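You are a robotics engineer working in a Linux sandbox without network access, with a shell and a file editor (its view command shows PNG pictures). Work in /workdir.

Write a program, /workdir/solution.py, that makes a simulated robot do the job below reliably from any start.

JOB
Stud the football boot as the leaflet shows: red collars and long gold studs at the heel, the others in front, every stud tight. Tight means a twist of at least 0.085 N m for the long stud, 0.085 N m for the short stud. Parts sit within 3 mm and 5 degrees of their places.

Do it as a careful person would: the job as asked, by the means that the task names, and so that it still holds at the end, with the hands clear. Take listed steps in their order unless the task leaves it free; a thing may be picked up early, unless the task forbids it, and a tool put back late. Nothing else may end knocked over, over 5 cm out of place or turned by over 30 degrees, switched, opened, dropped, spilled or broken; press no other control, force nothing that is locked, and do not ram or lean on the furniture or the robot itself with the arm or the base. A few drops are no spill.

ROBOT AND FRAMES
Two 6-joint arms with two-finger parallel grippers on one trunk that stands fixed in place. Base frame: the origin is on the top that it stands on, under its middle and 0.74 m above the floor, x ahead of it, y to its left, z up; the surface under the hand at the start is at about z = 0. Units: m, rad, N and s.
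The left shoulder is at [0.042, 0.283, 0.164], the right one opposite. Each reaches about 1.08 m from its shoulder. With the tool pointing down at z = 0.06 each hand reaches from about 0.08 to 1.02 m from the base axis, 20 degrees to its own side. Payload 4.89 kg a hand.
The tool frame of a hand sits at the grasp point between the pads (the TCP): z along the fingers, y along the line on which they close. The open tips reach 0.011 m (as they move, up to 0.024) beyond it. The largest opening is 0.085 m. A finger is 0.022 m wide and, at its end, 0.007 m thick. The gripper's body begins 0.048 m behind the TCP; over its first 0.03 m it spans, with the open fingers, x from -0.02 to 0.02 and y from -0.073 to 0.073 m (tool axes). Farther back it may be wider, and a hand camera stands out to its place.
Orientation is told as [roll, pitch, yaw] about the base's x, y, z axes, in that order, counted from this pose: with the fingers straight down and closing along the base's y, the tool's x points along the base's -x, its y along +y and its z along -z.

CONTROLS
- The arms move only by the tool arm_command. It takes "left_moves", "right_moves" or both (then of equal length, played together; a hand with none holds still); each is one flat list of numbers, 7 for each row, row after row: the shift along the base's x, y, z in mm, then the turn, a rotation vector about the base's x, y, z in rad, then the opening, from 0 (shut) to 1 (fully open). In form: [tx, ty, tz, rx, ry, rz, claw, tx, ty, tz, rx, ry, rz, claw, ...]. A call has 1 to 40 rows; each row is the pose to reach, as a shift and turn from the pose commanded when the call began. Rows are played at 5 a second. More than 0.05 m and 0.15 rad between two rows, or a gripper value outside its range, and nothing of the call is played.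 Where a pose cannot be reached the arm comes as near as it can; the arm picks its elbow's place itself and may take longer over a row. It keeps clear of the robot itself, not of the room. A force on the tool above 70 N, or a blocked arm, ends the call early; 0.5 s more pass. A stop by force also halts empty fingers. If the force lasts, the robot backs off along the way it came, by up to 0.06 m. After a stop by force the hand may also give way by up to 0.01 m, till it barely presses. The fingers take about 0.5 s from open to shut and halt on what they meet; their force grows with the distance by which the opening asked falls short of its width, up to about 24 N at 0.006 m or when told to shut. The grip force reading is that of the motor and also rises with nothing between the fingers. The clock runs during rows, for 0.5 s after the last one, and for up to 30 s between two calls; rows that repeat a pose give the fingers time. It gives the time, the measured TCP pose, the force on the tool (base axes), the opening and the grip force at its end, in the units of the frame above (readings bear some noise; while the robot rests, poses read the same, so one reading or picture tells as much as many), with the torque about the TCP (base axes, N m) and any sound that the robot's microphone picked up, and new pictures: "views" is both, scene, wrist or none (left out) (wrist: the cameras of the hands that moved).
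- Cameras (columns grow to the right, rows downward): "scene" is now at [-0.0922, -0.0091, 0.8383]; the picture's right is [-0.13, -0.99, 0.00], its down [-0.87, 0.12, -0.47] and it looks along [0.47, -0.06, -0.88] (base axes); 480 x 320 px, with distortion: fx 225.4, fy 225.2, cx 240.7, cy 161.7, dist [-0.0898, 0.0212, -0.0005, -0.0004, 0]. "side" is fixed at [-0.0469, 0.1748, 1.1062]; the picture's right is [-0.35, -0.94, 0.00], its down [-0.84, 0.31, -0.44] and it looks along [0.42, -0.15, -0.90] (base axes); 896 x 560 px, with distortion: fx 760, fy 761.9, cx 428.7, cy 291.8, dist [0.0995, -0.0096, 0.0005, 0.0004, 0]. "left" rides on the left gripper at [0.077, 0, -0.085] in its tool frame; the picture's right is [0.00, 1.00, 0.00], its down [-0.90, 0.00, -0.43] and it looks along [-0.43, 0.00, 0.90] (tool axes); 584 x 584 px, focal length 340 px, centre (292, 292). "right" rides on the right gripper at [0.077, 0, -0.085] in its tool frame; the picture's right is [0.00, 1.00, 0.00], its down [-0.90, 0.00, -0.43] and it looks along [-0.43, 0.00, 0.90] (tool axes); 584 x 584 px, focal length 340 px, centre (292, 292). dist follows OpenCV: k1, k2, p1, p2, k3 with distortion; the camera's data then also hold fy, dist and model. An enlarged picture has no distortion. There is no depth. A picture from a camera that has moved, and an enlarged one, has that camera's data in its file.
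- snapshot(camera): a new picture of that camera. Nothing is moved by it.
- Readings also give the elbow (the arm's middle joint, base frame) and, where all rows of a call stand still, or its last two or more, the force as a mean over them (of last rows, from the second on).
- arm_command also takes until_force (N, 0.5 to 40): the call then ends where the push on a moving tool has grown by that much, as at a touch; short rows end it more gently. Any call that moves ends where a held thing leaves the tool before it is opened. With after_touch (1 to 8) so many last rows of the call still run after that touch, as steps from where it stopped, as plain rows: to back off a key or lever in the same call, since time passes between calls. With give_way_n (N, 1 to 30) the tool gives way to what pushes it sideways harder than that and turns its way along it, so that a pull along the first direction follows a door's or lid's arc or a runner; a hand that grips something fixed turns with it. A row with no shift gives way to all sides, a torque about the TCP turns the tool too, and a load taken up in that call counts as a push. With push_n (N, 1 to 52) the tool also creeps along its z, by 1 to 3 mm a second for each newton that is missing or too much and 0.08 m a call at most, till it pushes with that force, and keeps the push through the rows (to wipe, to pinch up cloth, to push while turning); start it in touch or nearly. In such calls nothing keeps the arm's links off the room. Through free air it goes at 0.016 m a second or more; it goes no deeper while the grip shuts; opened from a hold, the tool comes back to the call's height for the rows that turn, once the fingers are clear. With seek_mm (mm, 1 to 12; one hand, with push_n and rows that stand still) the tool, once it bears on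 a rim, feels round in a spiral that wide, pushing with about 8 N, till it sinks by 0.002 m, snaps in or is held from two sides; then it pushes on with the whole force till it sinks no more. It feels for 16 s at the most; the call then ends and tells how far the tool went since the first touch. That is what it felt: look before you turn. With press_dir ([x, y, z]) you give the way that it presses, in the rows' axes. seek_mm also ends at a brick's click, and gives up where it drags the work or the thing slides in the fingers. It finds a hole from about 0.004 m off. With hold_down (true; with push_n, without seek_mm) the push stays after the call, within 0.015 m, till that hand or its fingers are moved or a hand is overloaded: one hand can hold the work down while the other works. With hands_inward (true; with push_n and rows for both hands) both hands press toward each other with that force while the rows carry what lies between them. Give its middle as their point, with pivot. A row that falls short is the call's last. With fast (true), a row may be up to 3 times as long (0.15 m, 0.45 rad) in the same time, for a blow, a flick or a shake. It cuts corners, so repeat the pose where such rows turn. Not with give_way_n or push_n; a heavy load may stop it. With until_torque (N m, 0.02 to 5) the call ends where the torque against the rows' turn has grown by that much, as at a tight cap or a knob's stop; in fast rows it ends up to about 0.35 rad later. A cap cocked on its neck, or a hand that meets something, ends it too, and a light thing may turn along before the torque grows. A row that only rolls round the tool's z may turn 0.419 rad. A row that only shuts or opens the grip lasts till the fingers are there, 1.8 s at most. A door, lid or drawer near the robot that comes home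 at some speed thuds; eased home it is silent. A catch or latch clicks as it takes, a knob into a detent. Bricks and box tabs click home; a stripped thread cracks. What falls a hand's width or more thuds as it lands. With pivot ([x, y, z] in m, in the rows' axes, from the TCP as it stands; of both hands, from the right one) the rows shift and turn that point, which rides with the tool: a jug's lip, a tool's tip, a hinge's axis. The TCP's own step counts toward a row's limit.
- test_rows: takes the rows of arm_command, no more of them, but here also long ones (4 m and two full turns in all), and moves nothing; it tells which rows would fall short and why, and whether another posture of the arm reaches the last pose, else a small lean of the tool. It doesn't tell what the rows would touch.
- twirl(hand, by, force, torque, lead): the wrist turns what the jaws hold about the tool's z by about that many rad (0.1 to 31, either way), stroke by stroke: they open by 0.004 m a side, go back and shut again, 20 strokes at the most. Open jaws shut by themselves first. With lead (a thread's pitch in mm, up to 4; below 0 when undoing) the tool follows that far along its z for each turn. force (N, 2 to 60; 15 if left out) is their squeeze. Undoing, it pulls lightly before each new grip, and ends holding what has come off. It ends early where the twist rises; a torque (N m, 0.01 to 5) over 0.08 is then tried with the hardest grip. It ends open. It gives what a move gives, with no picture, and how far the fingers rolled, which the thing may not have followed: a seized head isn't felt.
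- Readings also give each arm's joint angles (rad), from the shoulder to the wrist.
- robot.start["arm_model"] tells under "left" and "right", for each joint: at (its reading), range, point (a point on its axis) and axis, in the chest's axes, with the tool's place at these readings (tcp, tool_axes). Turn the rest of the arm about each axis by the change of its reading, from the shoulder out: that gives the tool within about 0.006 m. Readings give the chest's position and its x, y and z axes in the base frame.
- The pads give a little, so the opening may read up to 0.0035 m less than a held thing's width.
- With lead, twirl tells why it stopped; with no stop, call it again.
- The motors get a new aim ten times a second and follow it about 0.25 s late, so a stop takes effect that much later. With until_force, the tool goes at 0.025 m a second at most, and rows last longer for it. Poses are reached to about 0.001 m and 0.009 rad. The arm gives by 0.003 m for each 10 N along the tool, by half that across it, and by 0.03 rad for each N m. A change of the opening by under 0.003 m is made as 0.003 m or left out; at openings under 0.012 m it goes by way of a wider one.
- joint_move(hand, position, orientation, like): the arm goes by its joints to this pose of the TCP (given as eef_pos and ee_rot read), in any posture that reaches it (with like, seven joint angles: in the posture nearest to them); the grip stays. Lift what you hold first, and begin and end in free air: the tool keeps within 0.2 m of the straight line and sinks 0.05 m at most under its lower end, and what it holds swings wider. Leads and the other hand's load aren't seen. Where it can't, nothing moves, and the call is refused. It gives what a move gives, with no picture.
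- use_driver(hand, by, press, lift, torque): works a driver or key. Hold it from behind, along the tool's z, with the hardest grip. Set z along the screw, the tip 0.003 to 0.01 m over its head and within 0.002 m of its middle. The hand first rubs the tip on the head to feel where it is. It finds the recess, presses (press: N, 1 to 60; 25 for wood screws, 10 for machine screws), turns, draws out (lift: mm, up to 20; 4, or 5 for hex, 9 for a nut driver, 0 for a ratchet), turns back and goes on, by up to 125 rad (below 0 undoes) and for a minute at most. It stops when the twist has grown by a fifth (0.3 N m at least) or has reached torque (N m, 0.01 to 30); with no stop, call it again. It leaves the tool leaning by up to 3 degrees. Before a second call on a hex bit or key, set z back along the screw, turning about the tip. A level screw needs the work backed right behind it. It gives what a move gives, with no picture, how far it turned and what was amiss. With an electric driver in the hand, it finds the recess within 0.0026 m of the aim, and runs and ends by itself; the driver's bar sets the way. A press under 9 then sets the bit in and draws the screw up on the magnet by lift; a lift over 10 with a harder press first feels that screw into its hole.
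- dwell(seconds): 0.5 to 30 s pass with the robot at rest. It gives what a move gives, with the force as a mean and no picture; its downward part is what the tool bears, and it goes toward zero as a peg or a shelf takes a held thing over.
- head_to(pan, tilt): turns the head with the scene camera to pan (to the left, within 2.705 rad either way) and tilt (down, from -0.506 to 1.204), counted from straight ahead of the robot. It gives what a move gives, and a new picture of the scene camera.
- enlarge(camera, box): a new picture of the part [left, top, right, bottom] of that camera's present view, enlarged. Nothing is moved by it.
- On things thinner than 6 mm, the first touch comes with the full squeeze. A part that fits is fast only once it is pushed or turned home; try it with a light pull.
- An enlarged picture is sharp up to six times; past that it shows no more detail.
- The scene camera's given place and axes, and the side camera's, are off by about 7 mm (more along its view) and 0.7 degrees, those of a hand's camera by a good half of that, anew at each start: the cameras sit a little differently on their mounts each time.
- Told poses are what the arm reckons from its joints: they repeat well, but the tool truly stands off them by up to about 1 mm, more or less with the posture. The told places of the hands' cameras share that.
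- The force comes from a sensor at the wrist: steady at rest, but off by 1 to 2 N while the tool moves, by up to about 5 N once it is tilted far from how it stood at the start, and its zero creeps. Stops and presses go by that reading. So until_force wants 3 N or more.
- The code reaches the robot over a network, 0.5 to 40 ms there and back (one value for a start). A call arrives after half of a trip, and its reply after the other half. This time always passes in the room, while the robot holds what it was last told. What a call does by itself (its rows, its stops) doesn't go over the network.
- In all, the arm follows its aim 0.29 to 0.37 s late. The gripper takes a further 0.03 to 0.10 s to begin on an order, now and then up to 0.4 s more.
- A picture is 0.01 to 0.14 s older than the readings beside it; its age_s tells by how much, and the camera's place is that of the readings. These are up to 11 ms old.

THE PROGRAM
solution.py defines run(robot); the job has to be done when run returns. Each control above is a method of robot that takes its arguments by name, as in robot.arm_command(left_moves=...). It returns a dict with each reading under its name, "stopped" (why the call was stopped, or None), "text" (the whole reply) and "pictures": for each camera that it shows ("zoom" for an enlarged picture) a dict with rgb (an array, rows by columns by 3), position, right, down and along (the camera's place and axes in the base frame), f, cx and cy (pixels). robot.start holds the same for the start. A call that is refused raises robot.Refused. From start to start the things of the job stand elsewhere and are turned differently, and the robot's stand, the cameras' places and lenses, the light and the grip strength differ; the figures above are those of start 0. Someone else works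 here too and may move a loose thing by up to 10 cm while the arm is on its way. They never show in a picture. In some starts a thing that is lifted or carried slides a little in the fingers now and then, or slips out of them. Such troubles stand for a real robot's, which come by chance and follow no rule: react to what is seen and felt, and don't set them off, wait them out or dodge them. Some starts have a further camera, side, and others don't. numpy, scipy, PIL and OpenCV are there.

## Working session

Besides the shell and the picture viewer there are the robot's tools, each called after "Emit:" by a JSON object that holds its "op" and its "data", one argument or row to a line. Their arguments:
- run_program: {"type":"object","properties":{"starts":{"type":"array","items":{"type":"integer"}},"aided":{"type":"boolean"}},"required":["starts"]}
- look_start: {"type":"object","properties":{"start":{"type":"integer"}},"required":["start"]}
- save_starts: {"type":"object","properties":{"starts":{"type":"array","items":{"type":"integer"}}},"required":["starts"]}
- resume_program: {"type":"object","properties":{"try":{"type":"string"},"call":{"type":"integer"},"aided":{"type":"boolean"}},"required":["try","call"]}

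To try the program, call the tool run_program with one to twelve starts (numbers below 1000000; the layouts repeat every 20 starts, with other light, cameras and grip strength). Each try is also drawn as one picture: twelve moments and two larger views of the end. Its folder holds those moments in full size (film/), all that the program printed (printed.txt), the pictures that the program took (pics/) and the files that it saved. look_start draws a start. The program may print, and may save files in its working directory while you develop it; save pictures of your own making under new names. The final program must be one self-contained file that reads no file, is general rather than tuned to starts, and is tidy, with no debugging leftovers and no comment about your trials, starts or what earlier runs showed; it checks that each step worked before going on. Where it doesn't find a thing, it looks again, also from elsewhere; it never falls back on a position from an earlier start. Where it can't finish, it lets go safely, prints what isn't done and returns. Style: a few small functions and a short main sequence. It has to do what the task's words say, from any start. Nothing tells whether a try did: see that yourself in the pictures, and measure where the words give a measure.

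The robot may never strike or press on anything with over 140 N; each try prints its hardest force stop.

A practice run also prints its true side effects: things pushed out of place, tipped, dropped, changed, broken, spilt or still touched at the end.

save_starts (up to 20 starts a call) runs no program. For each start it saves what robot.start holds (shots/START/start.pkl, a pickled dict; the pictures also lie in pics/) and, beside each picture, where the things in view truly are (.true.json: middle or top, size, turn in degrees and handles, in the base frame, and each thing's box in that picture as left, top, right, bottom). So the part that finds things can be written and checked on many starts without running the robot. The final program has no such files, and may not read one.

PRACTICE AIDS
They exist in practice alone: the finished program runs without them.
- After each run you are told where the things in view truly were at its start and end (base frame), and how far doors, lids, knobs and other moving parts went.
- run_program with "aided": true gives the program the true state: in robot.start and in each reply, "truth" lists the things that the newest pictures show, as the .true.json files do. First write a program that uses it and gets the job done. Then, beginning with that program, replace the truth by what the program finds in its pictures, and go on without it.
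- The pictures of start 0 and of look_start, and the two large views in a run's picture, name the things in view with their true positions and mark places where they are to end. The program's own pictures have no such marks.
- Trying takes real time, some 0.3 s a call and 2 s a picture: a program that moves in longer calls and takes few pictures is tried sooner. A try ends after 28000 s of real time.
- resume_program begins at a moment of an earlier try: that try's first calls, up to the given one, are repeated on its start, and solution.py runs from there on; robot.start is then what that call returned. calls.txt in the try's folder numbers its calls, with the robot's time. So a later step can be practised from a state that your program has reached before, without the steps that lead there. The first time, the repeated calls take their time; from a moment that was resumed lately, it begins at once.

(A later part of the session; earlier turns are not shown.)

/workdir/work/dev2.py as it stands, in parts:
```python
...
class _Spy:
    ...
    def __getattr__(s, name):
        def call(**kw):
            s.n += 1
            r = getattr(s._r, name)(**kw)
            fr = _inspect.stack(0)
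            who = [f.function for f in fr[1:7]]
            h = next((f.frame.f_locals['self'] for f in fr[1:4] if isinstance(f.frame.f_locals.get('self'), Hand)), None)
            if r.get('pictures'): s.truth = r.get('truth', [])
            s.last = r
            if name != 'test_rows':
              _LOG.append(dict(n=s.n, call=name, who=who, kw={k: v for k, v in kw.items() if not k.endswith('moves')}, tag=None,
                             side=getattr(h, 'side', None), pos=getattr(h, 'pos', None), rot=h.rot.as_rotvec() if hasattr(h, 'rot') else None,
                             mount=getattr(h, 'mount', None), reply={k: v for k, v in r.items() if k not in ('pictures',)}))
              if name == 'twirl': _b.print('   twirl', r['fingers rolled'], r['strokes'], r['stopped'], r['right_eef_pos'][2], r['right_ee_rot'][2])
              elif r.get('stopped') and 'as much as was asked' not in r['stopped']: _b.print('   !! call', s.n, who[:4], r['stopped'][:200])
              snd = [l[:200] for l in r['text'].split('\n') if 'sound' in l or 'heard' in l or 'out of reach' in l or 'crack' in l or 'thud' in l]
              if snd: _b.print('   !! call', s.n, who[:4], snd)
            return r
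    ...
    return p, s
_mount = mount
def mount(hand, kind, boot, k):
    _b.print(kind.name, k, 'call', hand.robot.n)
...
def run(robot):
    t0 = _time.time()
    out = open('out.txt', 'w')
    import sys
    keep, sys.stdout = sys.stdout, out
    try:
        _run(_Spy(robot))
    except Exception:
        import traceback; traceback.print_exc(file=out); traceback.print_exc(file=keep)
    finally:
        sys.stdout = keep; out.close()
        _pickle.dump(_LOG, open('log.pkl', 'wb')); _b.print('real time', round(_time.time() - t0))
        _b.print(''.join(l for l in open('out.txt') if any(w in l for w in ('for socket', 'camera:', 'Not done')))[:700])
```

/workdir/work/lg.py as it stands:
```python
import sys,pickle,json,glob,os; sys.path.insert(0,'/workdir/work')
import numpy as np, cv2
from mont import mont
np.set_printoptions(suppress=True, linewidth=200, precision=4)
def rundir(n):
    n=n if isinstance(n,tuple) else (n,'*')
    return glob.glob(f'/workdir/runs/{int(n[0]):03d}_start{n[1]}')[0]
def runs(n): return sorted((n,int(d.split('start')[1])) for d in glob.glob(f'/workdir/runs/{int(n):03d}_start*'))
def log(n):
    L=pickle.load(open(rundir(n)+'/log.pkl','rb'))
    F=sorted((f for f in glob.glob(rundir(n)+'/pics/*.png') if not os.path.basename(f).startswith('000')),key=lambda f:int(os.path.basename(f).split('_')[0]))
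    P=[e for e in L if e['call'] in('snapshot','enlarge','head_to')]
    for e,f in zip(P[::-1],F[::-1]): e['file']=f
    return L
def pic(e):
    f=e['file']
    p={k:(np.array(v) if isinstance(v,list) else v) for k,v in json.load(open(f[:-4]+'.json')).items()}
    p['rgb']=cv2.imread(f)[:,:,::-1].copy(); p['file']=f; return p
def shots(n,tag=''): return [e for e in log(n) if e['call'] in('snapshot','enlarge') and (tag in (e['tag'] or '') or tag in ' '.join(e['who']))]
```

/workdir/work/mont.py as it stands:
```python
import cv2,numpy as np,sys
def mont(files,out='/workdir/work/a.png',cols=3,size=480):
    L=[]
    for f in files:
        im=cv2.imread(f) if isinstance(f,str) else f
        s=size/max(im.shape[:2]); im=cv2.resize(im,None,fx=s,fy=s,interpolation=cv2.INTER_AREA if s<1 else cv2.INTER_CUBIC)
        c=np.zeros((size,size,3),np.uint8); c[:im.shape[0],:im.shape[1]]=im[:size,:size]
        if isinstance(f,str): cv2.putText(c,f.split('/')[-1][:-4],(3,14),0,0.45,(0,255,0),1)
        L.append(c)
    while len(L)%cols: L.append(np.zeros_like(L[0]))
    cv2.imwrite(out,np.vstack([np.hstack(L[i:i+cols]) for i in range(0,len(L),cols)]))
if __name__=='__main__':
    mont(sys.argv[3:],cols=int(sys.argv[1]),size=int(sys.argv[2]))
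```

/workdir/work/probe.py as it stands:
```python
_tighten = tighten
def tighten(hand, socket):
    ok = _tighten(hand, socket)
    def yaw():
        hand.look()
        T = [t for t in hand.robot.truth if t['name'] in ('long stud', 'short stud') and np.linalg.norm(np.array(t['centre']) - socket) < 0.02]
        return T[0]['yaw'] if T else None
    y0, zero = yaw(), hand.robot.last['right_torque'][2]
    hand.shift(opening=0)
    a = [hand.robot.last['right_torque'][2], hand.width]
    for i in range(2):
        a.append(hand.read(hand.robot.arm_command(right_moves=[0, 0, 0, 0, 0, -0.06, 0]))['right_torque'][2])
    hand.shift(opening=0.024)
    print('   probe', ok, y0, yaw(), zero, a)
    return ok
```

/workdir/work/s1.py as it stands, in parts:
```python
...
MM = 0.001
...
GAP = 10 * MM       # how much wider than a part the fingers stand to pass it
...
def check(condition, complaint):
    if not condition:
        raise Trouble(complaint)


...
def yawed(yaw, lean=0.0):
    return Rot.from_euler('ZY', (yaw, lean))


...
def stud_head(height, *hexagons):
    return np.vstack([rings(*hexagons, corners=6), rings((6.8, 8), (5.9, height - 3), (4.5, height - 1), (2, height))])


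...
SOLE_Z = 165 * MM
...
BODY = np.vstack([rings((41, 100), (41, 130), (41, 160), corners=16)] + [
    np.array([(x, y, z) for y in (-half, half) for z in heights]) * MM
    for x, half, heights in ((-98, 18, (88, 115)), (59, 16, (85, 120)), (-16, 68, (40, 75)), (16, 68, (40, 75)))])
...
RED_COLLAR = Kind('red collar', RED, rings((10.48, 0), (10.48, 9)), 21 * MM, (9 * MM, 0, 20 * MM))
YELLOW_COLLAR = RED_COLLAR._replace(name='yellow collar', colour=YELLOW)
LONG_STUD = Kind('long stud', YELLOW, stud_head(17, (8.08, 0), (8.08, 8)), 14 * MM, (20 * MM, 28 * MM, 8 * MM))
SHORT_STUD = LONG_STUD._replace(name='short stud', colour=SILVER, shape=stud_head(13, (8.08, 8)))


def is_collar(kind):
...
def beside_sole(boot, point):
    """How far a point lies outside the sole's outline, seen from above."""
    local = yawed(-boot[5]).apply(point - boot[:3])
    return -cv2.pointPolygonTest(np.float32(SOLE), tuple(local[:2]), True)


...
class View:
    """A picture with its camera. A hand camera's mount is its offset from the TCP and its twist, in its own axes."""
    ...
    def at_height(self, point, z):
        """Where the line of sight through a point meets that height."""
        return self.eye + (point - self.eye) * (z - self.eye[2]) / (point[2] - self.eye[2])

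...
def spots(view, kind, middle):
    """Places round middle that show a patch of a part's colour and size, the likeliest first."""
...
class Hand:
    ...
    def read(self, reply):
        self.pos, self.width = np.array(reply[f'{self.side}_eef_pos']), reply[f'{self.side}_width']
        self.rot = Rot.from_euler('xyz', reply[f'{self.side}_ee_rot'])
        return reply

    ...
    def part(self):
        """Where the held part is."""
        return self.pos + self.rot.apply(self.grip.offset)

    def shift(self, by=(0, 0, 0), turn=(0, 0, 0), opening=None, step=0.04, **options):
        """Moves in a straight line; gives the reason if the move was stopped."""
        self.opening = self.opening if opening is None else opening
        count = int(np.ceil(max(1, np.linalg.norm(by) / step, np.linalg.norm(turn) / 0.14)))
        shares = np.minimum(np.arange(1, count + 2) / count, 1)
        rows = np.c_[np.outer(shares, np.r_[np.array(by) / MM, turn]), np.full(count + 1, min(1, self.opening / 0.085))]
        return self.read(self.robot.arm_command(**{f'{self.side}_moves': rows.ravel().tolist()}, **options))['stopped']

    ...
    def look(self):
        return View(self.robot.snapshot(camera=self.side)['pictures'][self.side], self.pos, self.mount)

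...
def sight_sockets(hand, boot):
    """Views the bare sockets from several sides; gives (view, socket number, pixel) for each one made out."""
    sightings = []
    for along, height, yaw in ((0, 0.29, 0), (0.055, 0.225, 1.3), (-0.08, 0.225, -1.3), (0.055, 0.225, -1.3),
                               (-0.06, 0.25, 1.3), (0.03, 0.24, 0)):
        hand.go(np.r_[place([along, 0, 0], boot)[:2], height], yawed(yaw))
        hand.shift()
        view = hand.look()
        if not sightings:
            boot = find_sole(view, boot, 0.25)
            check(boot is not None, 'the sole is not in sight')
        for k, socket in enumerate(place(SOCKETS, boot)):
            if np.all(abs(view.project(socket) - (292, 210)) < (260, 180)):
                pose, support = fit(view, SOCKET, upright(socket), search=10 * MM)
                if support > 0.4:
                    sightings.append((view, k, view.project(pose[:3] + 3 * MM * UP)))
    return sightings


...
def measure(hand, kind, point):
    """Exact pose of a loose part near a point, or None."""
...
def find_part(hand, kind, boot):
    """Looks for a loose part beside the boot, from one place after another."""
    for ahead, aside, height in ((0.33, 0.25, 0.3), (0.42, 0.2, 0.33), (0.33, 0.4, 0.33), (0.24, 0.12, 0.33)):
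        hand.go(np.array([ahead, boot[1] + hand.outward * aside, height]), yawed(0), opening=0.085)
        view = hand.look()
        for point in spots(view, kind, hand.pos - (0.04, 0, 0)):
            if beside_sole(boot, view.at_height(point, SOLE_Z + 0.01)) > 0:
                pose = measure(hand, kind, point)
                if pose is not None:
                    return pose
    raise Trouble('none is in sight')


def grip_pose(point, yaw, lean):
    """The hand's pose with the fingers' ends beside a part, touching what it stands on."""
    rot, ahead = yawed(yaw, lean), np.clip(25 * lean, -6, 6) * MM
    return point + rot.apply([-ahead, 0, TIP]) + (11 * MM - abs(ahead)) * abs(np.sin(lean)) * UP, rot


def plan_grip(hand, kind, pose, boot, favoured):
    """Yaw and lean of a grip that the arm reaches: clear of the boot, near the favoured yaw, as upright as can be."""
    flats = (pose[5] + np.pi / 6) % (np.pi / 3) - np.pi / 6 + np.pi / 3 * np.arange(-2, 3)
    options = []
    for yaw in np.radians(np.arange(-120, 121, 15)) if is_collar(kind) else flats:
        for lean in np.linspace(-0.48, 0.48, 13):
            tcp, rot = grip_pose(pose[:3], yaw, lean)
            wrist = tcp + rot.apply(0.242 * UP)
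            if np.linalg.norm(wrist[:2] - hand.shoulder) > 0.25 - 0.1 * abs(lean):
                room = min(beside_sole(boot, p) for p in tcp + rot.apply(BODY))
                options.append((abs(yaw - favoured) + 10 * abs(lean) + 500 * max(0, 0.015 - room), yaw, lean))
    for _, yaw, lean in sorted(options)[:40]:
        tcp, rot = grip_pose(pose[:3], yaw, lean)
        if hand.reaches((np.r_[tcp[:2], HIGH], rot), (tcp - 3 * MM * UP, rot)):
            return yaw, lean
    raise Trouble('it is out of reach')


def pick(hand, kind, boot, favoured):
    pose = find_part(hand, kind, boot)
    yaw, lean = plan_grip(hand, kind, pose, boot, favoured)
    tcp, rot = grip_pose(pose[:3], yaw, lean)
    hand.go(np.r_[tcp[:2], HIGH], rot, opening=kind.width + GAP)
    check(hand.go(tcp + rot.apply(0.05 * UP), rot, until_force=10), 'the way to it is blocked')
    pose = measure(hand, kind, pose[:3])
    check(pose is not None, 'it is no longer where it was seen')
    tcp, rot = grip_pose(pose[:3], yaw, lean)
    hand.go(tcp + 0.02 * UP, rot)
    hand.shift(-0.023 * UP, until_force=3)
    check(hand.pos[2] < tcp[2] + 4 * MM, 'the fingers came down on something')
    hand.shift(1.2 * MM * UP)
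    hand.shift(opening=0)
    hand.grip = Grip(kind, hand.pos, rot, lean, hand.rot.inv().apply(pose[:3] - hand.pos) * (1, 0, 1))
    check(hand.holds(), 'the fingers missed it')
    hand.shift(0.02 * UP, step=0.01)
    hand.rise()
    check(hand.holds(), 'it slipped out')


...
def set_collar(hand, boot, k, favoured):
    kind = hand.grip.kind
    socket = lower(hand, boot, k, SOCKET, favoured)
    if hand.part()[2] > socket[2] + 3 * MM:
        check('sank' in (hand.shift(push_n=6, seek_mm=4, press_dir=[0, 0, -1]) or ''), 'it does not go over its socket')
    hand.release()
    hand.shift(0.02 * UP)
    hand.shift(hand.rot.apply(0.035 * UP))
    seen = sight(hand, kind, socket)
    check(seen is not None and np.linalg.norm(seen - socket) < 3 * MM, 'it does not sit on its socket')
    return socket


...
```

```bash
cd /workdir/work; python3 - <<'EOF'
from lg import *
L=log((22,200))
for e in L:
    if 91<=e['n']<=96 and e['call']=='arm_command':
        r=e['reply']; print(e['n'],e['kw'],r['t'],r['left_eef_pos'],r['left_force'],r['stopped'], [l for l in r['text'].split('\n') if not l.startswith(('left_','right_','chest','head','t:','stopped'))])
print()
import collections
for n in (15,18,22):
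  for r in runs(n):
    L=log(r)
    for i,e in enumerate(L):
        if 'seek_mm' in e['kw']:
            q=e['reply']; p=L[i-1]['reply']
            print(r, round(q['t']-p['t'],1), ((np.array(q['left_eef_pos'])-p['left_eef_pos'])*1000).round(1), (q['stopped'] or 'None')[29:60], [l[:90] for l in q['text'].split('\n') if not l.startswith(('left_','right_','chest','head','t:','stopped'))])
EOF
```

```text
92 {} 145.3 [0.2602, 0.0773, 0.2054] [-0.5, -0.2, 0.8] None ["left joints allow a turn about the tool's z of: [3.665, -2.269]"]
93 {'until_force': 3} 146.6 [0.2601, 0.0773, 0.1947] [-0.3, 0.3, 0.5] stopped in row 1 (left hand): the force on the tool changed by as much as was asked; the commanded pose now lies on the row's line, as far along as the tool got ["left joints allow a turn about the tool's z of: [3.665, -2.269]"]
94 {'push_n': 6, 'seek_mm': 4, 'press_dir': [0, 0, -1]} 164.3 [0.2601, 0.0776, 0.1891] [-7.5, 5.9, 8.1] None ["left joints allow a turn about the tool's z of: [3.665, -2.269]", 'the left tool went since the first touch: [0.0002, 0.0003, -0.0009]']
95 {} 165.5 [0.2615, 0.0771, 0.2573] [-0.3, 0.1, 0.0] None ["left joints allow a turn about the tool's z of: [3.665, -2.269]"]
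96 {} 167.0 [0.3058, -0.0117, 0.26] [0.1, 0.2, 0.4] None ["left joints allow a turn about the tool's z of: [3.84, -2.269]"]

(15, 0) 4.8 [-1.5  0.8 -5.6]  it sank and bears again, or is ["left joints allow a turn about the tool's z of: [3.84, -2.094]", 'the left tool went since the first touch: [-0.0014, 0.0009, -0.0056]']
(15, 2) 3.3 [-0.3 -0.1 -5.7]  it sank and bears again, or is ["left joints allow a turn about the tool's z of: [3.491, -2.443]", 'the left tool went since the first touch: [-0.0004, -0.0001, -0.0057]']
(15, 2) 3.0 [-0.3  0.  -6. ]  it sank and bears again, or is ["left joints allow a turn about the tool's z of: [3.84, -2.094]", 'the left tool went since the first touch: [-0.0002, -0.0002, -0.0058]']
(15, 9) 2.7 [-1.  -0.3 -6. ]  it sank and bears again, or is ["left joints allow a turn about the tool's z of: [3.84, -2.094]", 'the left tool went since the first touch: [-0.0006, -0.0003, -0.0059]']
(15, 11) 3.0 [-0.2 -0.1 -6.3]  it sank and bears again, or is ["left joints allow a turn about the tool's z of: [3.665, -2.269]", 'the left tool went since the first touch: [0.0001, -0.0003, -0.006]']
(15, 11) 6.9 [ 0.4  0.  -5.5]  it sank and bears again, or is ["left joints allow a turn about the tool's z of: [3.665, -2.443]", 'the left tool went since the first touch: [0.0001, -0.0007, -0.0001]']
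(15, 14) 5.0 [-0.2  0.2 -5.9]  it sank and bears again, or is ["left joints allow a turn about the tool's z of: [3.491, -2.443]", 'the left tool went since the first touch: [-0.0004, 0.001, 0.0001]']
(15, 14) 3.1 [ 0.  -0.2 -5.7]  it sank and bears again, or is ["left joints allow a turn about the tool's z of: [3.665, -2.269]", 'the left tool went since the first touch: [-0.0001, -0.0004, -0.0057]']
(15, 14) 8.0 [-0.9 -1.2 -5.9]  it sank and bears again, or is ["left joints allow a turn about the tool's z of: [3.84, -2.094]", 'the left tool went since the first touch: [-0.001, -0.0014, 0.0001]']
(15, 16) 3.9 [ 0.3  1.  -6. ]  it sank and bears again, or is ["left joints allow a turn about the tool's z of: [4.014, -1.92]", 'the left tool went since the first touch: [0.0002, 0.001, -0.0059]']
(15, 16) 3.4 [-0.7  1.1 -6.2]  it sank and bears again, or is ["left joints allow a turn about the tool's z of: [3.84, -2.269]", 'the left tool went since the first touch: [-0.0006, 0.0008, -0.0059]']
(15, 19) 3.1 [-1.2 -0.1 -5.8]  it sank and bears again, or is ["left joints allow a turn about the tool's z of: [4.014, -1.92]", 'the left tool went since the first touch: [-0.001, -0.0003, -0.006]']
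(18, 24) 3.4 [-0.2  0.  -5.9]  it sank and bears again, or is ["left joints allow a turn about the tool's z of: [3.316, -2.618]", 'the left tool went since the first touch: [-0.0002, -0.0001, -0.0058]']
(18, 24) 2.9 [ 0.4  0.1 -6.1]  it sank and bears again, or is ["left joints allow a turn about the tool's z of: [3.491, -2.443]", 'the left tool went since the first touch: [0.0003, -0.0001, -0.0059]']
(18, 24) 2.9 [ 0.2 -0.5 -5.9]  it sank and bears again, or is ["left joints allow a turn about the tool's z of: [3.665, -2.443]", 'the left tool went since the first touch: [0.0003, -0.0004, -0.0059]']
(18, 25) 4.7 [ 0.3  0.9 -5.9]  it sank and bears again, or is ["left joints allow a turn about the tool's z of: [3.491, -2.443]", 'the left tool went since the first touch: [-0.0008, 0.0009, 0.0]']
(18, 25) 4.8 [-0.4 -1.4 -4.4]  it sank and bears again, or is ["left joints allow a turn about the tool's z of: [3.491, -2.443]", 'the left tool went since the first touch: [0.0, -0.001, 0.0001]']
(18, 25) 9.8 [-0.7  0.2 -5.9]  it sank and bears again, or is ["left joints allow a turn about the tool's z of: [3.84, -2.094]", 'the left tool went since the first touch: [-0.0007, 0.0004, -0.0001]']
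(18, 39) 3.8 [ 0.2  1.4 -6. ]  it sank and bears again, or is ["left joints allow a turn about the tool's z of: [4.014, -1.92]", 'the left tool went since the first touch: [0.0002, 0.0013, -0.006]']
(18, 48) 5.3 [ 2.  -0.1 -6. ]  it sank and bears again, or is ["left joints allow a turn about the tool's z of: [3.665, -2.269]", 'the left tool went since the first touch: [0.0011, 0.0, 0.0]']
(18, 52) 4.3 [-1.3 -0.3 -5.9]  it sank and bears again, or is ["left joints allow a turn about the tool's z of: [3.84, -2.094]", 'the left tool went since the first touch: [-0.0013, 0.0007, 0.0001]']
(18, 53) 3.0 [-0.8 -0.2 -5.7]  it sank and bears again, or is ["left joints allow a turn about the tool's z of: [3.665, -2.269]", 'the left tool went since the first touch: [-0.0008, -0.0002, -0.0058]']
(18, 55) 2.9 [ 0.1 -0.3 -6.1]  it sank and bears again, or is ["left joints allow a turn about the tool's z of: [3.665, -2.269]", 'the left tool went since the first touch: [0.0002, -0.0003, -0.0059]']
(18, 55) 3.0 [-0.2 -0.4 -5.9]  it sank and bears again, or is ["left joints allow a turn about the tool's z of: [3.84, -2.269]", 'the left tool went since the first touch: [-0.0002, -0.0002, -0.006]']
(18, 57) 17.8 [-0.9 -0.4 -5.9]  ["left joints allow a turn about the tool's z of: [3.84, -2.094]", 'the left tool went since the first touch: [-0.0007, -0.0002, -0.0001]']
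(18, 58) 3.8 [ 0.1  1.  -6. ]  it sank and bears again, or is ["left joints allow a turn about the tool's z of: [4.014, -1.92]", 'the left tool went since the first touch: [0.0001, 0.0009, -0.006]']
(22, 200) 17.7 [ 0.   0.3 -5.6]  ["left joints allow a turn about the tool's z of: [3.665, -2.269]", 'the left tool went since the first touch: [0.0002, 0.0003, -0.0009]']
(22, 203) 5.5 [ 0.4 -1.2 -5.6]  it sank and bears again, or is ["left joints allow a turn about the tool's z of: [4.014, -1.92]", 'the left tool went since the first touch: [0.0003, -0.0008, 0.0]']
(22, 212) 3.1 [ 0.5  0.7 -5.8]  it sank and bears again, or is ["left joints allow a turn about the tool's z of: [3.491, -2.443]", 'the left tool went since the first touch: [0.0004, 0.0006, -0.0059]']
(22, 212) 5.3 [ 1.1 -0.7 -5.7]  it sank and bears again, or is ["left joints allow a turn about the tool's z of: [3.665, -2.269]", 'the left tool went since the first touch: [0.0009, -0.0008, 0.0]']
(22, 215) 5.5 [-1.4  0.4 -5.7]  it sank and bears again, or is ["left joints allow a turn about the tool's z of: [3.665, -2.443]", 'the left tool went since the first touch: [-0.0012, 0.0, -0.0008]']
```

```bash
cd /workdir; python3 - <<'EOF'
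s=open('work/s1.py').read()
def rep(a,b):
    global s
    assert s.count(a)==1,a
    s=s.replace(a,b)
rep('''    if hand.part()[2] > socket[2] + 3 * MM:
        check('sank' in (hand.shift(push_n=6, seek_mm=4, press_dir=[0, 0, -1]) or ''), 'it does not go over its socket')
''','''    felt = None
    for feeling in ({}, {'seek_mm': 4}):
        if hand.part()[2] > socket[2] + 3 * MM:
            felt = hand.shift(push_n=6, press_dir=[0, 0, -1], **feeling)
    check(hand.part()[2] < socket[2] + 4 * MM or 'sank' in (felt or ''), 'it does not go over its socket')
''')
rep('''    """Looks for a loose part beside the boot, from one place after another."""''','''    """Looks for a loose part beside the boot, from one place after another; gives its pose and its neighbours."""''')
rep('''        view = hand.look()
        for point in spots(view, kind, hand.pos - (0.04, 0, 0)):
            if beside_sole(boot, view.at_height(point, SOLE_Z + 0.01)) > 0:
                pose = measure(hand, kind, point)
                if pose is not None:
                    return pose
''','''        view = hand.look()
        seen = [(other, point) for other in LOOSE for point in spots(view, other, hand.pos - (0.04, 0, 0))
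                if beside_sole(boot, view.at_height(point, SOLE_Z + 0.01)) > 0]
        for other, point in seen:
            pose = measure(hand, kind, point) if other is kind else None
            if pose is not None:
                return pose, [p for _, p in seen if np.linalg.norm(p - point) > kind.width * 0.8]
''')
rep('''shape=stud_head(13, (8.08, 8)))
''','''shape=stud_head(13, (8.08, 8)))
LOOSE = RED_COLLAR, YELLOW_COLLAR, LONG_STUD, SHORT_STUD
''')
rep('''def plan_grip(hand, kind, pose, boot, favoured):
    """Yaw and lean of a grip that the arm reaches: clear of the boot, near the favoured yaw, as upright as can be."""
''','''def crowding(kind, point, yaw, neighbours):
    """How far neighbouring parts reach into the room that the open fingers need round a part."""
    fingers = np.array([11 * MM, (kind.width + GAP) / 2 + 8 * MM])
    gaps = [np.linalg.norm(np.maximum(abs(yawed(-yaw).apply(p - point)[:2]) - fingers, 0)) for p in neighbours]
    return sum(max(0, kind.width / 2 + 3 * MM - gap) for gap in gaps)


def plan_grip(hand, kind, pose, neighbours, boot, favoured):
    """Yaw and lean of a grip that the arm reaches: clear of all else, near the favoured yaw, as upright as can be."""
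''')
rep('''                options.append((abs(yaw - favoured) + 10 * abs(lean) + 500 * max(0, 0.015 - room), yaw, lean))
''','''                overlap = max(0, 0.015 - room) + 2 * crowding(kind, pose[:3], yaw, neighbours)
                options.append((abs(yaw - favoured) + 10 * abs(lean) + 500 * overlap, yaw, lean))
''')
rep('''    pose = find_part(hand, kind, boot)
    yaw, lean = plan_grip(hand, kind, pose, boot, favoured)
''','''    pose, neighbours = find_part(hand, kind, boot)
    yaw, lean = plan_grip(hand, kind, pose, neighbours, boot, favoured)
''')
open('work/s1.py','w').write(s)
s=open('work/dev2.py').read()
rep("traceback.print_exc(file=keep)","_b.print(traceback.format_exc()[-150:], file=keep)")
rep("            s.last = r\n","            if 'right_torque' in r: s.last = r\n")
rep("_mount = mount\n","""_plan = plan_grip
def plan_grip(hand, kind, pose, neighbours, boot, favoured):
    y, l = _plan(hand, kind, pose, neighbours, boot, favoured)
    tcp, rot = grip_pose(pose[:3], y, l)
    _b.print('   grip', round(y, 2), round(l, 2), 'crowd', round(crowding(kind, pose[:3], y, neighbours), 4), 'room', round(min(beside_sole(boot, p) for p in tcp + rot.apply(BODY)), 3), [round(np.linalg.norm(p - pose[:3]) * 1000) for p in neighbours])
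    return y, l
_mount = mount
""")
open('work/dev2.py','w').write(s)
EOF
cat > work/o3.py <<'EOF'
from lg import *
from s1 import *
import time
for r in runs(22)[:12]:
    L=log(r)
    for e in L:
        if e['call']=='snapshot' and 'find_part' in e['who']:
            v=View(pic(e),e['pos'],e['mount']); t0=time.time()
            T=[t for t in e['reply']['truth'] if t['name'] in('red stud collar','yellow stud collar','long stud','short stud')]
            out=[]
            for k in LOOSE:
                for p in spots(v,k,e['pos']-(0.04,0,0)):
                    t=min(T,key=lambda t:np.linalg.norm(np.array(t['centre'][:2])-p[:2])); d=np.linalg.norm(np.array(t['centre'][:2])-p[:2])
                    if d>0.003 or t['name'].split()[0]!=k.name.split()[0]: out.append(f"{k.name[0]}/{t['name'][0]}{d*1000:.0f}")
            print(r[1],e['side'],round(time.time()-t0,1),*out)
EOF
cd work; python3 o3.py | head -40
```

```text
200 left 0.3 s/y101 s/r101
200 left 0.2 s/y101 s/r67
200 right 0.2 s/s251 s/l216
201 left 0.3 s/y138 s/r87
201 left 0.3 s/r101 s/r73
201 right 0.2 l/s161
202 left 0.3 y/r181 l/r176 s/y105 s/y245 s/r205 s/r100
202 left 0.2 y/y210 l/y206 s/r194 s/r62 s/y234 s/r72
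202 right 0.3 s/l227 s/r248
203 left 0.3 l/r181 s/r210 s/y111
203 left 0.3 l/r182 s/r210 s/y110
203 left 0.3 l/r198 s/r227 s/y111
203 right 0.3 l/r24 s/l98
204 left 0.3 l/r159 l/r152 l/r164 s/r188 s/y167
204 left 0.3 l/r159 l/r152 l/r164 s/r188 s/y166
204 right 0.3
205 left 0.2 l/r204 l/r162 s/y113 s/r231
205 left 0.3 l/y238 l/r128 s/r110 s/y263
205 right 0.3 l/s121
206 left 0.4 y/r194 l/r187 l/r156 s/y158 s/r141
206 left 0.3 y/r194 l/r187 l/r155 s/r118 s/r70 s/r57
206 right 0.3 s/s4
207 left 0.3 l/r276 s/y93
207 left 0.3 y/y4 s/y93
207 right 0.4 y/l4 s/r37
208 left 0.3 y/y3 s/y112
208 left 0.3 y/y3 s/y111
208 right 0.3 s/r113 s/l174
212 left 0.3 s/y88 s/r116
212 left 0.3 s/r67 s/y89
212 right 0.4 s/l244 s/s245
215 left 0.2 s/y89 s/r157
215 left 0.2 s/y88 s/r31
215 right 0.3 s/l247 s/s236
219 left 0.2 l/r111 l/r144 s/y92 s/r261
219 left 0.3 l/r161 l/r132 s/y92 s/r262 s/r95
219 left 0.3 l/r158 s/y92 s/r261 s/r96
219 left 0.2 l/y149 s/y92 s/r261 s/r96
219 right 0.2 s/l285
```

```bash
cd /workdir; python3 - <<'EOF'
s=open('work/s1.py').read()
def rep(a,b):
    global s
    assert s.count(a)==1,a
    s=s.replace(a,b)
rep('''        view = hand.look()
        seen = [(other, point) for other in LOOSE for point in spots(view, other, hand.pos - (0.04, 0, 0))
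                if beside_sole(boot, view.at_height(point, SOLE_Z + 0.01)) > 0]
        for other, point in seen:
            pose = measure(hand, kind, point) if other is kind else None
            if pose is not None:
                return pose, [p for _, p in seen if np.linalg.norm(p - point) > kind.width * 0.8]
''','''        view, middle = hand.look(), hand.pos - (0.04, 0, 0)
        collars = [*spots(view, RED_COLLAR, middle), *spots(view, YELLOW_COLLAR, middle)]
        for point in spots(view, kind, middle):
            on_boot = beside_sole(boot, view.at_height(point, SOLE_Z + 0.01)) < 0
            pose = None if on_boot else measure(hand, kind, point)
            if pose is not None:
                return pose, [p for p in collars if np.linalg.norm(p - point) > 15 * MM]
''')
rep('''LOOSE = RED_COLLAR, YELLOW_COLLAR, LONG_STUD, SHORT_STUD
''','')
rep("gives its pose and its neighbours.","gives its pose and the collars near it.")
open('work/s1.py','w').write(s)
EOF
awk 'length>120{print FILENAME": "FNR": "length}' work/s1.py; cat work/s1.py work/dev2.py work/probe.py > solution.py; python3 -c "
import solution"; rm -rf __pycache__
```

```text
(no output)
```

Emit:
{"op": "run_program", "data": {
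  "starts": [200,215,219,25,39,213,217,218],
  "aided": true
}}

```text
start 200: the program ran to its end; ended at 1412 s after 418 calls; force stops 0; side effects: none; picture: runs/023_start200/film.png
truly, at the start (base frame, m): football boot middle [0.306, -0.011, 0.086], turned -74.0 degrees; red stud collar middle [0.31, 0.272, 0.014], turned -91.0 degrees; red stud collar middle [0.249, 0.183, 0.014], turned -91.0 degrees; yellow stud collar middle [0.25, 0.273, 0.014], turned -91.0 degrees; yellow stud collar middle [0.25, 0.228, 0.014], turned -91.0 degrees; yellow stud collar middle [0.31, 0.227, 0.014], turned -91.0 degrees; yellow stud collar middle [0.309, 0.182, 0.014], turned -91.0 degrees; long stud middle [0.26, -0.289, 0.025], turned -87.0 degrees; long stud middle [0.322, -0.331, 0.025], turned -87.0 degrees; short stud middle [0.258, -0.244, 0.023], turned -87.0 degrees; short stud middle [0.318, -0.241, 0.023], turned -87.0 degrees; short stud middle [0.32, -0.286, 0.023], turned -87.0 degrees; short stud middle [0.262, -0.333, 0.023], turned -87.0 degrees; boot leaflet middle [0.514, 0.36, 0.133], turned -91.0 degrees
truly, at the end (base frame, m): football boot middle [0.304, -0.013, 0.086], turned -75.0 degrees; red stud collar middle [0.259, 0.076, 0.169], turned -91.0 degrees; red stud collar middle [0.299, 0.087, 0.169], turned -62.0 degrees; yellow stud collar middle [0.283, -0.05, 0.169], turned -92.0 degrees; yellow stud collar middle [0.347, -0.09, 0.169], turned -92.0 degrees; yellow stud collar middle [0.339, -0.035, 0.169], turned -94.0 degrees; yellow stud collar middle [0.305, -0.101, 0.169], turned -121.0 degrees; long stud middle [0.299, 0.087, 0.178], turned 82.0 degrees; long stud middle [0.258, 0.076, 0.178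], turned 82.0 degrees; short stud middle [0.305, -0.101, 0.176], turned 82.0 degrees; short stud middle [0.347, -0.09, 0.176], turned 82.0 degrees; short stud middle [0.284, -0.05, 0.176], turned 82.0 degrees; short stud middle [0.34, -0.035, 0.176], turned 82.0 degrees
real time 2405

start 215: the program ran to its end; ended at 1415 s after 416 calls; force stops 0; side effects: none; picture: runs/023_start215/film.png
truly, at the start (base frame, m): football boot middle [0.301, 0.004, 0.086], turned -70.0 degrees; red stud collar middle [0.307, 0.322, 0.014], turned -83.0 degrees; red stud collar middle [0.258, 0.226, 0.014], turned -83.0 degrees; yellow stud collar middle [0.248, 0.315, 0.014], turned -83.0 degrees; yellow stud collar middle [0.253, 0.271, 0.014], turned -83.0 degrees; yellow stud collar middle [0.313, 0.278, 0.014], turned -83.0 degrees; yellow stud collar middle [0.318, 0.233, 0.014], turned -83.0 degrees; long stud middle [0.255, -0.24, 0.025], turned -90.0 degrees; long stud middle [0.315, -0.285, 0.025], turned -90.0 degrees; short stud middle [0.255, -0.195, 0.023], turned -90.0 degrees; short stud middle [0.315, -0.195, 0.023], turned -90.0 degrees; short stud middle [0.315, -0.24, 0.023], turned -90.0 degrees; short stud middle [0.255, -0.285, 0.023], turned -90.0 degrees; boot leaflet middle [0.504, 0.4, 0.133], turned -91.0 degrees; stud board middle [0.285, -0.24, 0.01], turned -90.0 degrees; collar board middle [0.283, 0.274, 0.005], turned -83.0 degrees
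truly, at the end (base frame, m): football boot middle [0.3, 0.003, 0.086], turned -70.0 degrees; red stud collar middle [0.247, 0.088, 0.169], turned -83.0 degrees; red stud collar middle [0.286, 0.102, 0.169], turned -83.0 degrees; yellow stud collar middle [0.283, -0.035, 0.169], turned -84.0 degrees; yellow stud collar middle [0.35, -0.07, 0.169], turned -83.0 degrees; yellow stud collar middle [0.337, -0.015, 0.169], turned -62.0 degrees; yellow stud collar middle [0.309, -0.084, 0.169], turned -83.0 degrees; long stud middle [0.246, 0.088, 0.178], turned 79.0 degrees; long stud middle [0.286, 0.102, 0.178], turned 88.0 degrees; short stud middle [0.309, -0.085, 0.176], turned 80.0 degrees; short stud middle [0.283, -0.035, 0.176], turned 141.0 degrees; short stud middle [0.35, -0.069, 0.176], turned 79.0 degrees; short stud middle [0.337, -0.015, 0.176], turned 80.0 degrees
real time 2438

start 219: the program ran to its end; ended at 1399 s after 427 calls; force stops 0; side effects: none; picture: runs/023_start219/film.png
truly, at the start (base frame, m): football boot middle [0.248, -0.075, 0.086], turned 106.0 degrees; red stud collar middle [0.265, 0.225, 0.014], turned -90.0 degrees; red stud collar middle [0.205, 0.135, 0.014], turned -90.0 degrees; yellow stud collar middle [0.205, 0.225, 0.014], turned -90.0 degrees; yellow stud collar middle [0.205, 0.18, 0.014], turned -90.0 degrees; yellow stud collar middle [0.265, 0.18, 0.014], turned -90.0 degrees; yellow stud collar middle [0.265, 0.135, 0.014], turned -90.0 degrees; long stud middle [0.195, -0.329, 0.025], turned -90.0 degrees; long stud middle [0.255, -0.374, 0.025], turned -90.0 degrees; short stud middle [0.195, -0.284, 0.023], turned -90.0 degrees; short stud middle [0.255, -0.284, 0.023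], turned -90.0 degrees; short stud middle [0.255, -0.329, 0.023], turned -90.0 degrees; short stud middle [0.195, -0.374, 0.023], turned -90.0 degrees; boot leaflet middle [0.441, 0.304, 0.133], turned -88.0 degrees
truly, at the end (base frame, m): football boot middle [0.247, -0.075, 0.086], turned 107.0 degrees; red stud collar middle [0.256, -0.174, 0.169], turned -90.0 degrees; red stud collar middle [0.296, -0.162, 0.169], turned -60.0 degrees; yellow stud collar middle [0.243, 0.012, 0.169], turned -91.0 degrees; yellow stud collar middle [0.202, 0.0, 0.169], turned -96.0 degrees; yellow stud collar middle [0.211, -0.055, 0.169], turned -90.0 degrees; yellow stud collar middle [0.266, -0.038, 0.169], turned -90.0 degrees; long stud middle [0.256, -0.175, 0.178], turned 24.0 degrees; long stud middle [0.296, -0.163, 0.178], turned 85.0 degrees; short stud middle [0.266, -0.038, 0.176], turned 23.0 degrees; short stud middle [0.211, -0.055, 0.176], turned 144.0 degrees; short stud middle [0.201, 0.0, 0.176], turned 84.0 degrees; short stud middle [0.243, 0.013, 0.176], turned 18.0 degrees
real time 2534

start 25: the program ran to its end; ended at 1436 s after 441 calls; force stops 0; side effects: none; picture: runs/023_start25/film.png
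truly, at the start (base frame, m): football boot middle [0.208, 0.033, 0.086], turned -128.0 degrees; red stud collar middle [0.265, 0.325, 0.014], turned -90.0 degrees; red stud collar middle [0.205, 0.235, 0.014], turned -90.0 degrees; yellow stud collar middle [0.194, 0.344, 0.014], turned -47.0 degrees; yellow stud collar middle [0.205, 0.28, 0.014], turned -90.0 degrees; yellow stud collar middle [0.265, 0.28, 0.014], turned -90.0 degrees; yellow stud collar middle [0.263, 0.219, 0.014], turned -94.0 degrees; long stud middle [0.211, -0.238, 0.025], turned -90.0 degrees; long stud middle [0.271, -0.283, 0.025], turned -90.0 degrees; short stud middle [0.211, -0.193, 0.023], turned -90.0 degrees; short stud middle [0.271, -0.193, 0.023], turned -90.0 degrees; short stud middle [0.271, -0.238, 0.023], turned -90.0 degrees; short stud middle [0.211, -0.283, 0.023], turned -90.0 degrees; boot leaflet middle [0.464, 0.374, 0.133], turned -90.0 degrees
truly, at the end (base frame, m): football boot middle [0.208, 0.032, 0.086], turned -128.0 degrees; red stud collar middle [0.285, 0.096, 0.169], turned -90.0 degrees; red stud collar middle [0.252, 0.122, 0.169], turned -90.0 degrees; yellow stud collar middle [0.138, -0.022, 0.169], turned -32.0 degrees; yellow stud collar middle [0.212, -0.01, 0.169], turned 159.0 degrees; yellow stud collar middle [0.167, 0.026, 0.169], turned -90.0 degrees; yellow stud collar middle [0.173, -0.049, 0.169], turned -70.0 degrees; long stud middle [0.251, 0.122, 0.178], turned 80.0 degrees; long stud middle [0.284, 0.096, 0.178], turned 79.0 degrees; short stud middle [0.166, 0.026, 0.176], turned 80.0 degrees; short stud middle [0.173, -0.049, 0.176], turned 80.0 degrees; short stud middle [0.138, -0.022, 0.176], turned 80.0 degrees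; short stud middle [0.212, -0.01, 0.176], turned 20.0 degrees
real time 2449
yellow collar for socket 3: it slipped out

start 39: the program ran to its end; ended at 1399 s after 427 calls; force stops 0; side effects: none; picture: runs/023_start39/film.png
truly, at the start (base frame, m): football boot middle [0.248, -0.075, 0.086], turned 107.0 degrees; red stud collar middle [0.265, 0.225, 0.014], turned -90.0 degrees; red stud collar middle [0.205, 0.135, 0.014], turned -90.0 degrees; yellow stud collar middle [0.205, 0.225, 0.014], turned -90.0 degrees; yellow stud collar middle [0.205, 0.18, 0.014], turned -90.0 degrees; yellow stud collar middle [0.265, 0.18, 0.014], turned -90.0 degrees; yellow stud collar middle [0.265, 0.135, 0.014], turned -90.0 degrees; long stud middle [0.195, -0.329, 0.025], turned -90.0 degrees; long stud middle [0.255, -0.374, 0.025], turned -90.0 degrees; short stud middle [0.195, -0.284, 0.023], turned -90.0 degrees; short stud middle [0.255, -0.284, 0.023], turned -90.0 degrees; short stud middle [0.255, -0.329, 0.023], turned -90.0 degrees; boot leaflet middle [0.441, 0.304, 0.133], turned -88.0 degrees; yellow duster middle [0.322, -0.578, 0.022], its own corners [[0.292, -0.624, 0.001], [0.207, -0.565, 0.001], [0.358, -0.606, 0.052], [0.38, -0.661, 0.001]], 20% lying open
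truly, at the end (base frame, m): football boot middle [0.248, -0.075, 0.086], turned 107.0 degrees; red stud collar middle [0.257, -0.174, 0.169], turned -90.0 degrees; red stud collar middle [0.297, -0.162, 0.169], turned -74.0 degrees; yellow stud collar middle [0.244, 0.013, 0.169], turned -89.0 degrees; yellow stud collar middle [0.202, 0.0, 0.169], turned -90.0 degrees; yellow stud collar middle [0.212, -0.055, 0.169], turned -91.0 degrees; yellow stud collar middle [0.267, -0.037, 0.169], turned -90.0 degrees; long stud middle [0.256, -0.174, 0.178], turned 22.0 degrees; long stud middle [0.296, -0.162, 0.178], turned 82.0 degrees; short stud middle [0.267, -0.037, 0.176], turned 24.0 degrees; short stud middle [0.211, -0.054, 0.176], turned 80.0 degrees; short stud middle [0.244, 0.013, 0.176], turned 80.0 degrees
real time 2582

start 213: the program ran to its end; ended at 1419 s after 430 calls; force stops 0; side effects: none; picture: runs/023_start213/film.png
truly, at the start (base frame, m): football boot middle [0.319, -0.047, 0.086], turned 30.0 degrees; red stud collar middle [0.315, 0.275, 0.014], turned -90.0 degrees; red stud collar middle [0.255, 0.185, 0.014], turned -90.0 degrees; yellow stud collar middle [0.255, 0.275, 0.014], turned -90.0 degrees; yellow stud collar middle [0.255, 0.23, 0.014], turned -90.0 degrees; yellow stud collar middle [0.315, 0.23, 0.014], turned -90.0 degrees; yellow stud collar middle [0.299, 0.188, 0.014], turned 52.0 degrees; long stud middle [0.25, -0.282, 0.025], turned -94.0 degrees; long stud middle [0.306, -0.332, 0.025], turned -94.0 degrees; short stud middle [0.253, -0.238, 0.023], turned -94.0 degrees; short stud middle [0.313, -0.242, 0.023], turned -94.0 degrees; short stud middle [0.31, -0.287, 0.023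], turned -94.0 degrees; short stud middle [0.246, -0.327, 0.023], turned -94.0 degrees; boot leaflet middle [0.504, 0.337, 0.133], turned -84.0 degrees; yellow duster middle [0.371, -0.528, 0.022], its own corners [[0.342, -0.574, 0.001], [0.256, -0.515, 0.001], [0.408, -0.556, 0.052], [0.43, -0.611, 0.001]], 20% lying open; collar board middle [0.285, 0.23, 0.005], turned -90.0 degrees
truly, at the end (base frame, m): football boot middle [0.319, -0.047, 0.086], turned 30.0 degrees; red stud collar middle [0.245, -0.114, 0.169], turned -82.0 degrees; red stud collar middle [0.224, -0.078, 0.169], turned -91.0 degrees; yellow stud collar middle [0.404, -0.023, 0.169], turned -90.0 degrees; yellow stud collar middle [0.331, -0.007, 0.169], turned -91.0 degrees; yellow stud collar middle [0.382, 0.015, 0.169], turned -91.0 degrees; yellow stud collar middle [0.36, -0.057, 0.169], turned 51.0 degrees; long stud middle [0.224, -0.078, 0.178], turned 86.0 degrees; long stud middle [0.245, -0.114, 0.178], turned 86.0 degrees; short stud middle [0.382, 0.014, 0.176], turned 84.0 degrees; short stud middle [0.331, -0.007, 0.176], turned 85.0 degrees; short stud middle [0.404, -0.024, 0.176], turned 85.0 degrees; short stud middle [0.36, -0.057, 0.176], turned 84.0 degrees
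real time 2418
red collar for socket 2: it is no longer where it was seen

start 217: the program ran to its end; ended at 1491 s after 430 calls; force stops 0; side effects: none; picture: runs/023_start217/film.png
truly, at the start (base frame, m): football boot middle [0.254, -0.02, 0.086], turned 178.0 degrees; red stud collar middle [0.315, 0.326, 0.014], turned -89.0 degrees; red stud collar middle [0.258, 0.235, 0.014], turned -89.0 degrees; yellow stud collar middle [0.255, 0.325, 0.014], turned -89.0 degrees; yellow stud collar middle [0.257, 0.28, 0.014], turned -89.0 degrees; yellow stud collar middle [0.317, 0.281, 0.014], turned -89.0 degrees; yellow stud collar middle [0.318, 0.236, 0.014], turned -89.0 degrees; long stud middle [0.255, -0.218, 0.025], turned -87.0 degrees; long stud middle [0.317, -0.26, 0.025], turned -87.0 degrees; short stud middle [0.253, -0.174, 0.023], turned -87.0 degrees; short stud middle [0.313, -0.17, 0.023], turned -87.0 degrees; short stud middle [0.315, -0.215, 0.023], turned -87.0 degrees; short stud middle [0.257, -0.263, 0.023], turned -87.0 degrees; boot leaflet middle [0.509, 0.336, 0.133], turned -78.0 degrees; stud board middle [0.285, -0.217, 0.01], turned -87.0 degrees; collar board middle [0.287, 0.28, 0.005], turned -89.0 degrees
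truly, at the end (base frame, m): football boot middle [0.253, -0.02, 0.086], turned 178.0 degrees; red stud collar middle [0.35, -0.045, 0.169], turned -89.0 degrees; red stud collar middle [0.351, -0.003, 0.169], turned -89.0 degrees; yellow stud collar middle [0.224, 0.01, 0.169], turned -87.0 degrees; yellow stud collar middle [0.222, -0.048, 0.169], turned -111.0 degrees; yellow stud collar middle [0.167, -0.04, 0.169], turned -90.0 degrees; yellow stud collar middle [0.168, 0.005, 0.169], turned -89.0 degrees; long stud middle [0.35, -0.045, 0.178], turned 86.0 degrees; long stud middle [0.351, -0.003, 0.178], turned 86.0 degrees; short stud middle [0.224, 0.01, 0.176], turned 86.0 degrees; short stud middle [0.222, -0.048, 0.176], turned 71.0 degrees; short stud middle [0.167, -0.039, 0.176], turned 87.0 degrees; short stud middle [0.168, 0.005, 0.176], turned 67.0 degrees
real time 2741
yellow collar for socket 3: the fingers missed it

start 218: the program ran to its end; ended at 1395 s after 420 calls; force stops 0; side effects: none; picture: runs/023_start218/film.png
truly, at the start (base frame, m): football boot middle [0.279, -0.034, 0.086], turned 36.0 degrees; red stud collar middle [0.306, 0.284, 0.014], turned -86.0 degrees; red stud collar middle [0.259, 0.181, 0.014], turned 119.0 degrees; yellow stud collar middle [0.246, 0.28, 0.014], turned -86.0 degrees; yellow stud collar middle [0.249, 0.235, 0.014], turned -86.0 degrees; yellow stud collar middle [0.328, 0.237, 0.014], turned -88.0 degrees; yellow stud collar middle [0.326, 0.175, 0.014], turned -130.0 degrees; long stud middle [0.252, -0.262, 0.025], turned -89.0 degrees; long stud middle [0.313, -0.306, 0.025], turned -89.0 degrees; short stud middle [0.252, -0.217, 0.023], turned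 -89.0 degrees; short stud middle [0.312, -0.216, 0.023], turned -89.0 degrees; short stud middle [0.312, -0.261, 0.023], turned -89.0 degrees; short stud middle [0.253, -0.307, 0.023], turned -89.0 degrees; boot leaflet middle [0.495, 0.328, 0.133], turned -96.0 degrees; stud board middle [0.282, -0.261, 0.01], turned -89.0 degrees; yellow duster middle [0.371, -0.528, 0.022], its own corners [[0.342, -0.574, 0.001], [0.256, -0.515, 0.001], [0.408, -0.556, 0.052], [0.43, -0.611, 0.001]], 20% lying open
truly, at the end (base frame, m): football boot middle [0.279, -0.034, 0.086], turned 36.0 degrees; red stud collar middle [0.212, -0.108, 0.169], turned -86.0 degrees; red stud collar middle [0.187, -0.074, 0.169], turned 118.0 degrees; yellow stud collar middle [0.321, -0.039, 0.169], turned -90.0 degrees; yellow stud collar middle [0.286, 0.007, 0.169], turned -86.0 degrees; yellow stud collar middle [0.335, 0.034, 0.169], turned -88.0 degrees; yellow stud collar middle [0.36, -0.001, 0.169], turned -131.0 degrees; long stud middle [0.187, -0.074, 0.178], turned 82.0 degrees; long stud middle [0.212, -0.108, 0.178], turned 83.0 degrees; short stud middle [0.286, 0.007, 0.176], turned 81.0 degrees; short stud middle [0.32, -0.04, 0.176], turned 82.0 degrees; short stud middle [0.361, -0.002, 0.176], turned 81.0 degrees; short stud middle [0.335, 0.034, 0.176], turned 81.0 degrees
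real time 2584
```

```bash
cd /workdir; for s in runs/023_*; do echo $s; grep probe $s/out.txt | sed 's/   probe True//' | tr '\n' ';' | sed 's/\.0 / /g'; echo; done; grep -B6 -A9 "slipped out" runs/023_start25/out.txt | cut -c1-200; grep -h "!!\|short [0-9]" runs/023_*/out.txt | grep -v "it sank" | cut -c1-170
```

```text
runs/023_start200
 83 82 -0.01 [0.02, 0.0141, 0.24, 0.19]; 84 83 0.01 [0.07, 0.0141, 0.22, 0.24]; 84 83 -0.02 [0.06, 0.0141, 0.26, 0.21]; 84 83 -0.02 [0.07, 0.0141, 0.24, 0.14]; 83 82 -0.02 [0.01, 0.0141, 0.22, 0.19]; 83 82 -0.02 [0.07, 0.0141, 0.19, 0.17];
runs/023_start213
 86 85 -0.01 [0.06, 0.014, 0.16, 0.19]; 86 85 -0.01 [0.08, 0.014, 0.2, 0.16]; 86 85 -0.02 [0.08, 0.0143, 0.15, 0.17]; 85 84 0 [0.04, 0.014, 0.24, 0.19]; 85 84 0.02 [0.1, 0.014, 0.22, 0.18]; 86 85 0.03 [0.1, 0.014, 0.25, 0.2];
runs/023_start215
 90 88 0.01 [0.0, 0.0141, 0.19, 0.23]; 82 79 0 [0.0, 0.0141, 0.29, 0.27]; 81 80 0.01 [-0.01, 0.0141, 0.19, 0.3]; 142 141 0.01 [-0.07, 0.0141, 0.17, 0.22]; 81 79 0.02 [-0.01, 0.0141, 0.19, 0.3]; 81 80 0.02 [-0.03, 0.0141, 0.22, 0.36];
runs/023_start217
 86 86 0.02 [0.06, 0.0155, 0.14, 0.14]; 86 85 0.02 [0.12, 0.0145, 0.18, 0.18]; 71 70 0.02 [0.12, 0.0145, 0.18, 0.18]; 87 86 0.02 [0.04, 0.0155, 0.16, 0.12]; 88 87 0.01 [0.12, 0.0145, 0.19, 0.17]; 67 67 0.02 [0.09, 0.014, 0.22, 0.16];
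runs/023_start218
 82 81 -0.01 [0.04, 0.0139, 0.23, 0.22]; 83 82 0.01 [-0.03, 0.0139, 0.18, 0.21]; 82 82 0 [0.04, 0.0139, 0.24, 0.17]; 84 82 0 [0.03, 0.0139, 0.24, 0.23]; 82 81 0 [-0.02, 0.0139, 0.19, 0.18]; 82 81 0 [0.02, 0.0139, 0.24, 0.21];
runs/023_start219
 24 23 -0.02 [0.08, 0.014, 0.19, 0.14]; 85 84 -0.01 [0.09, 0.014, 0.17, 0.17]; 144 143 -0.03 [0.05, 0.014, 0.14, 0.14]; 23 22 -0.02 [0.04, 0.014, 0.17, 0.11]; 85 84 -0.02 [0.06, 0.014, 0.16, 0.14]; 19 18 -0.02 [0.07, 0.014, 0.22, 0.18];
runs/023_start25
 81 79 0 [0.0, 0.0139, 0.26, 0.27]; 82 80 0.01 [0.02, 0.0139, 0.24, 0.27]; 21 20 0.01 [0.01, 0.0139, 0.16, 0.23]; 80 80 0.01 [-0.02, 0.0139, 0.19, 0.34]; 81 80 0.04 [0.0, 0.0139, 0.23, 0.34]; 82 80 0.02 [0.01, 0.0139, 0.23, 0.34];
runs/023_start39
 23 20 0 [-0.08, 0.014, 0.17, 0.26]; 84 81 -0.01 [-0.02, 0.014, 0.21, 0.3]; 83 80 -0.01 [-0.02, 0.014, 0.31, 0.38]; 28 24 0 [-0.02, 0.014, 0.25, 0.18]; 21 19 0.01 [-0.02, 0.014, 0.2, 0.18]; 83 80 -0.01 [-0.07, 0.014, 0.14, 0.19];
   probe True 82.0 80.0 0.01 [0.02, 0.0139, 0.24, 0.27]
yellow collar 2 call 174
   fit find_part yellow collar 0.97 [0.2034 0.28   0.009 ] [ 0.2 -0.5]
   grip -0.52 0.16 crowd 0 room 0.081 [208, 61, 65, 84]
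   fit pick yellow collar 0.97 [0.2046 0.2799 0.009 ] [ 1.2 -0.2]
   !! call 187 ['shift', 'pick', 'mount', 'mount'] stopped in row 3 (left hand): the held thing left the tool; the commanded pose is now the measured one
yellow collar for socket 3: it slipped out
   fit find_part yellow collar 0.9 [0.204  0.2802 0.009 ] [ 0.4 -0.9]
   grip 2.09 -0.16 crowd 0 room 0.03 [61, 65, 85]
   fit pick yellow collar 0.99 [0.2053 0.2802 0.009 ] [ 1.3 -0.1]
   fit lower socket 0.96 [ 0.2126 -0.0075  0.165 ] [-0.   0.6]
   fit set_collar yellow collar 0.97 [ 0.2126 -0.0077  0.165 ] [ 0.  -0.2]
yellow collar 3 call 215
   fit find_part yellow collar 0.97 [0.2636 0.2798 0.009 ] [-0.9 -0. ]
   grip 0.0 0.08 crowd 0 room 0.066 [96, 61]
   fit pick yellow collar 0.97 [0.2647 0.2799 0.009 ] [1.1 0.1]
   !! call 187 ['shift', 'pick', 'mount', 'mount'] stopped in row 3 (left hand): the held thing left the tool; the commanded pose is now the measured one
```

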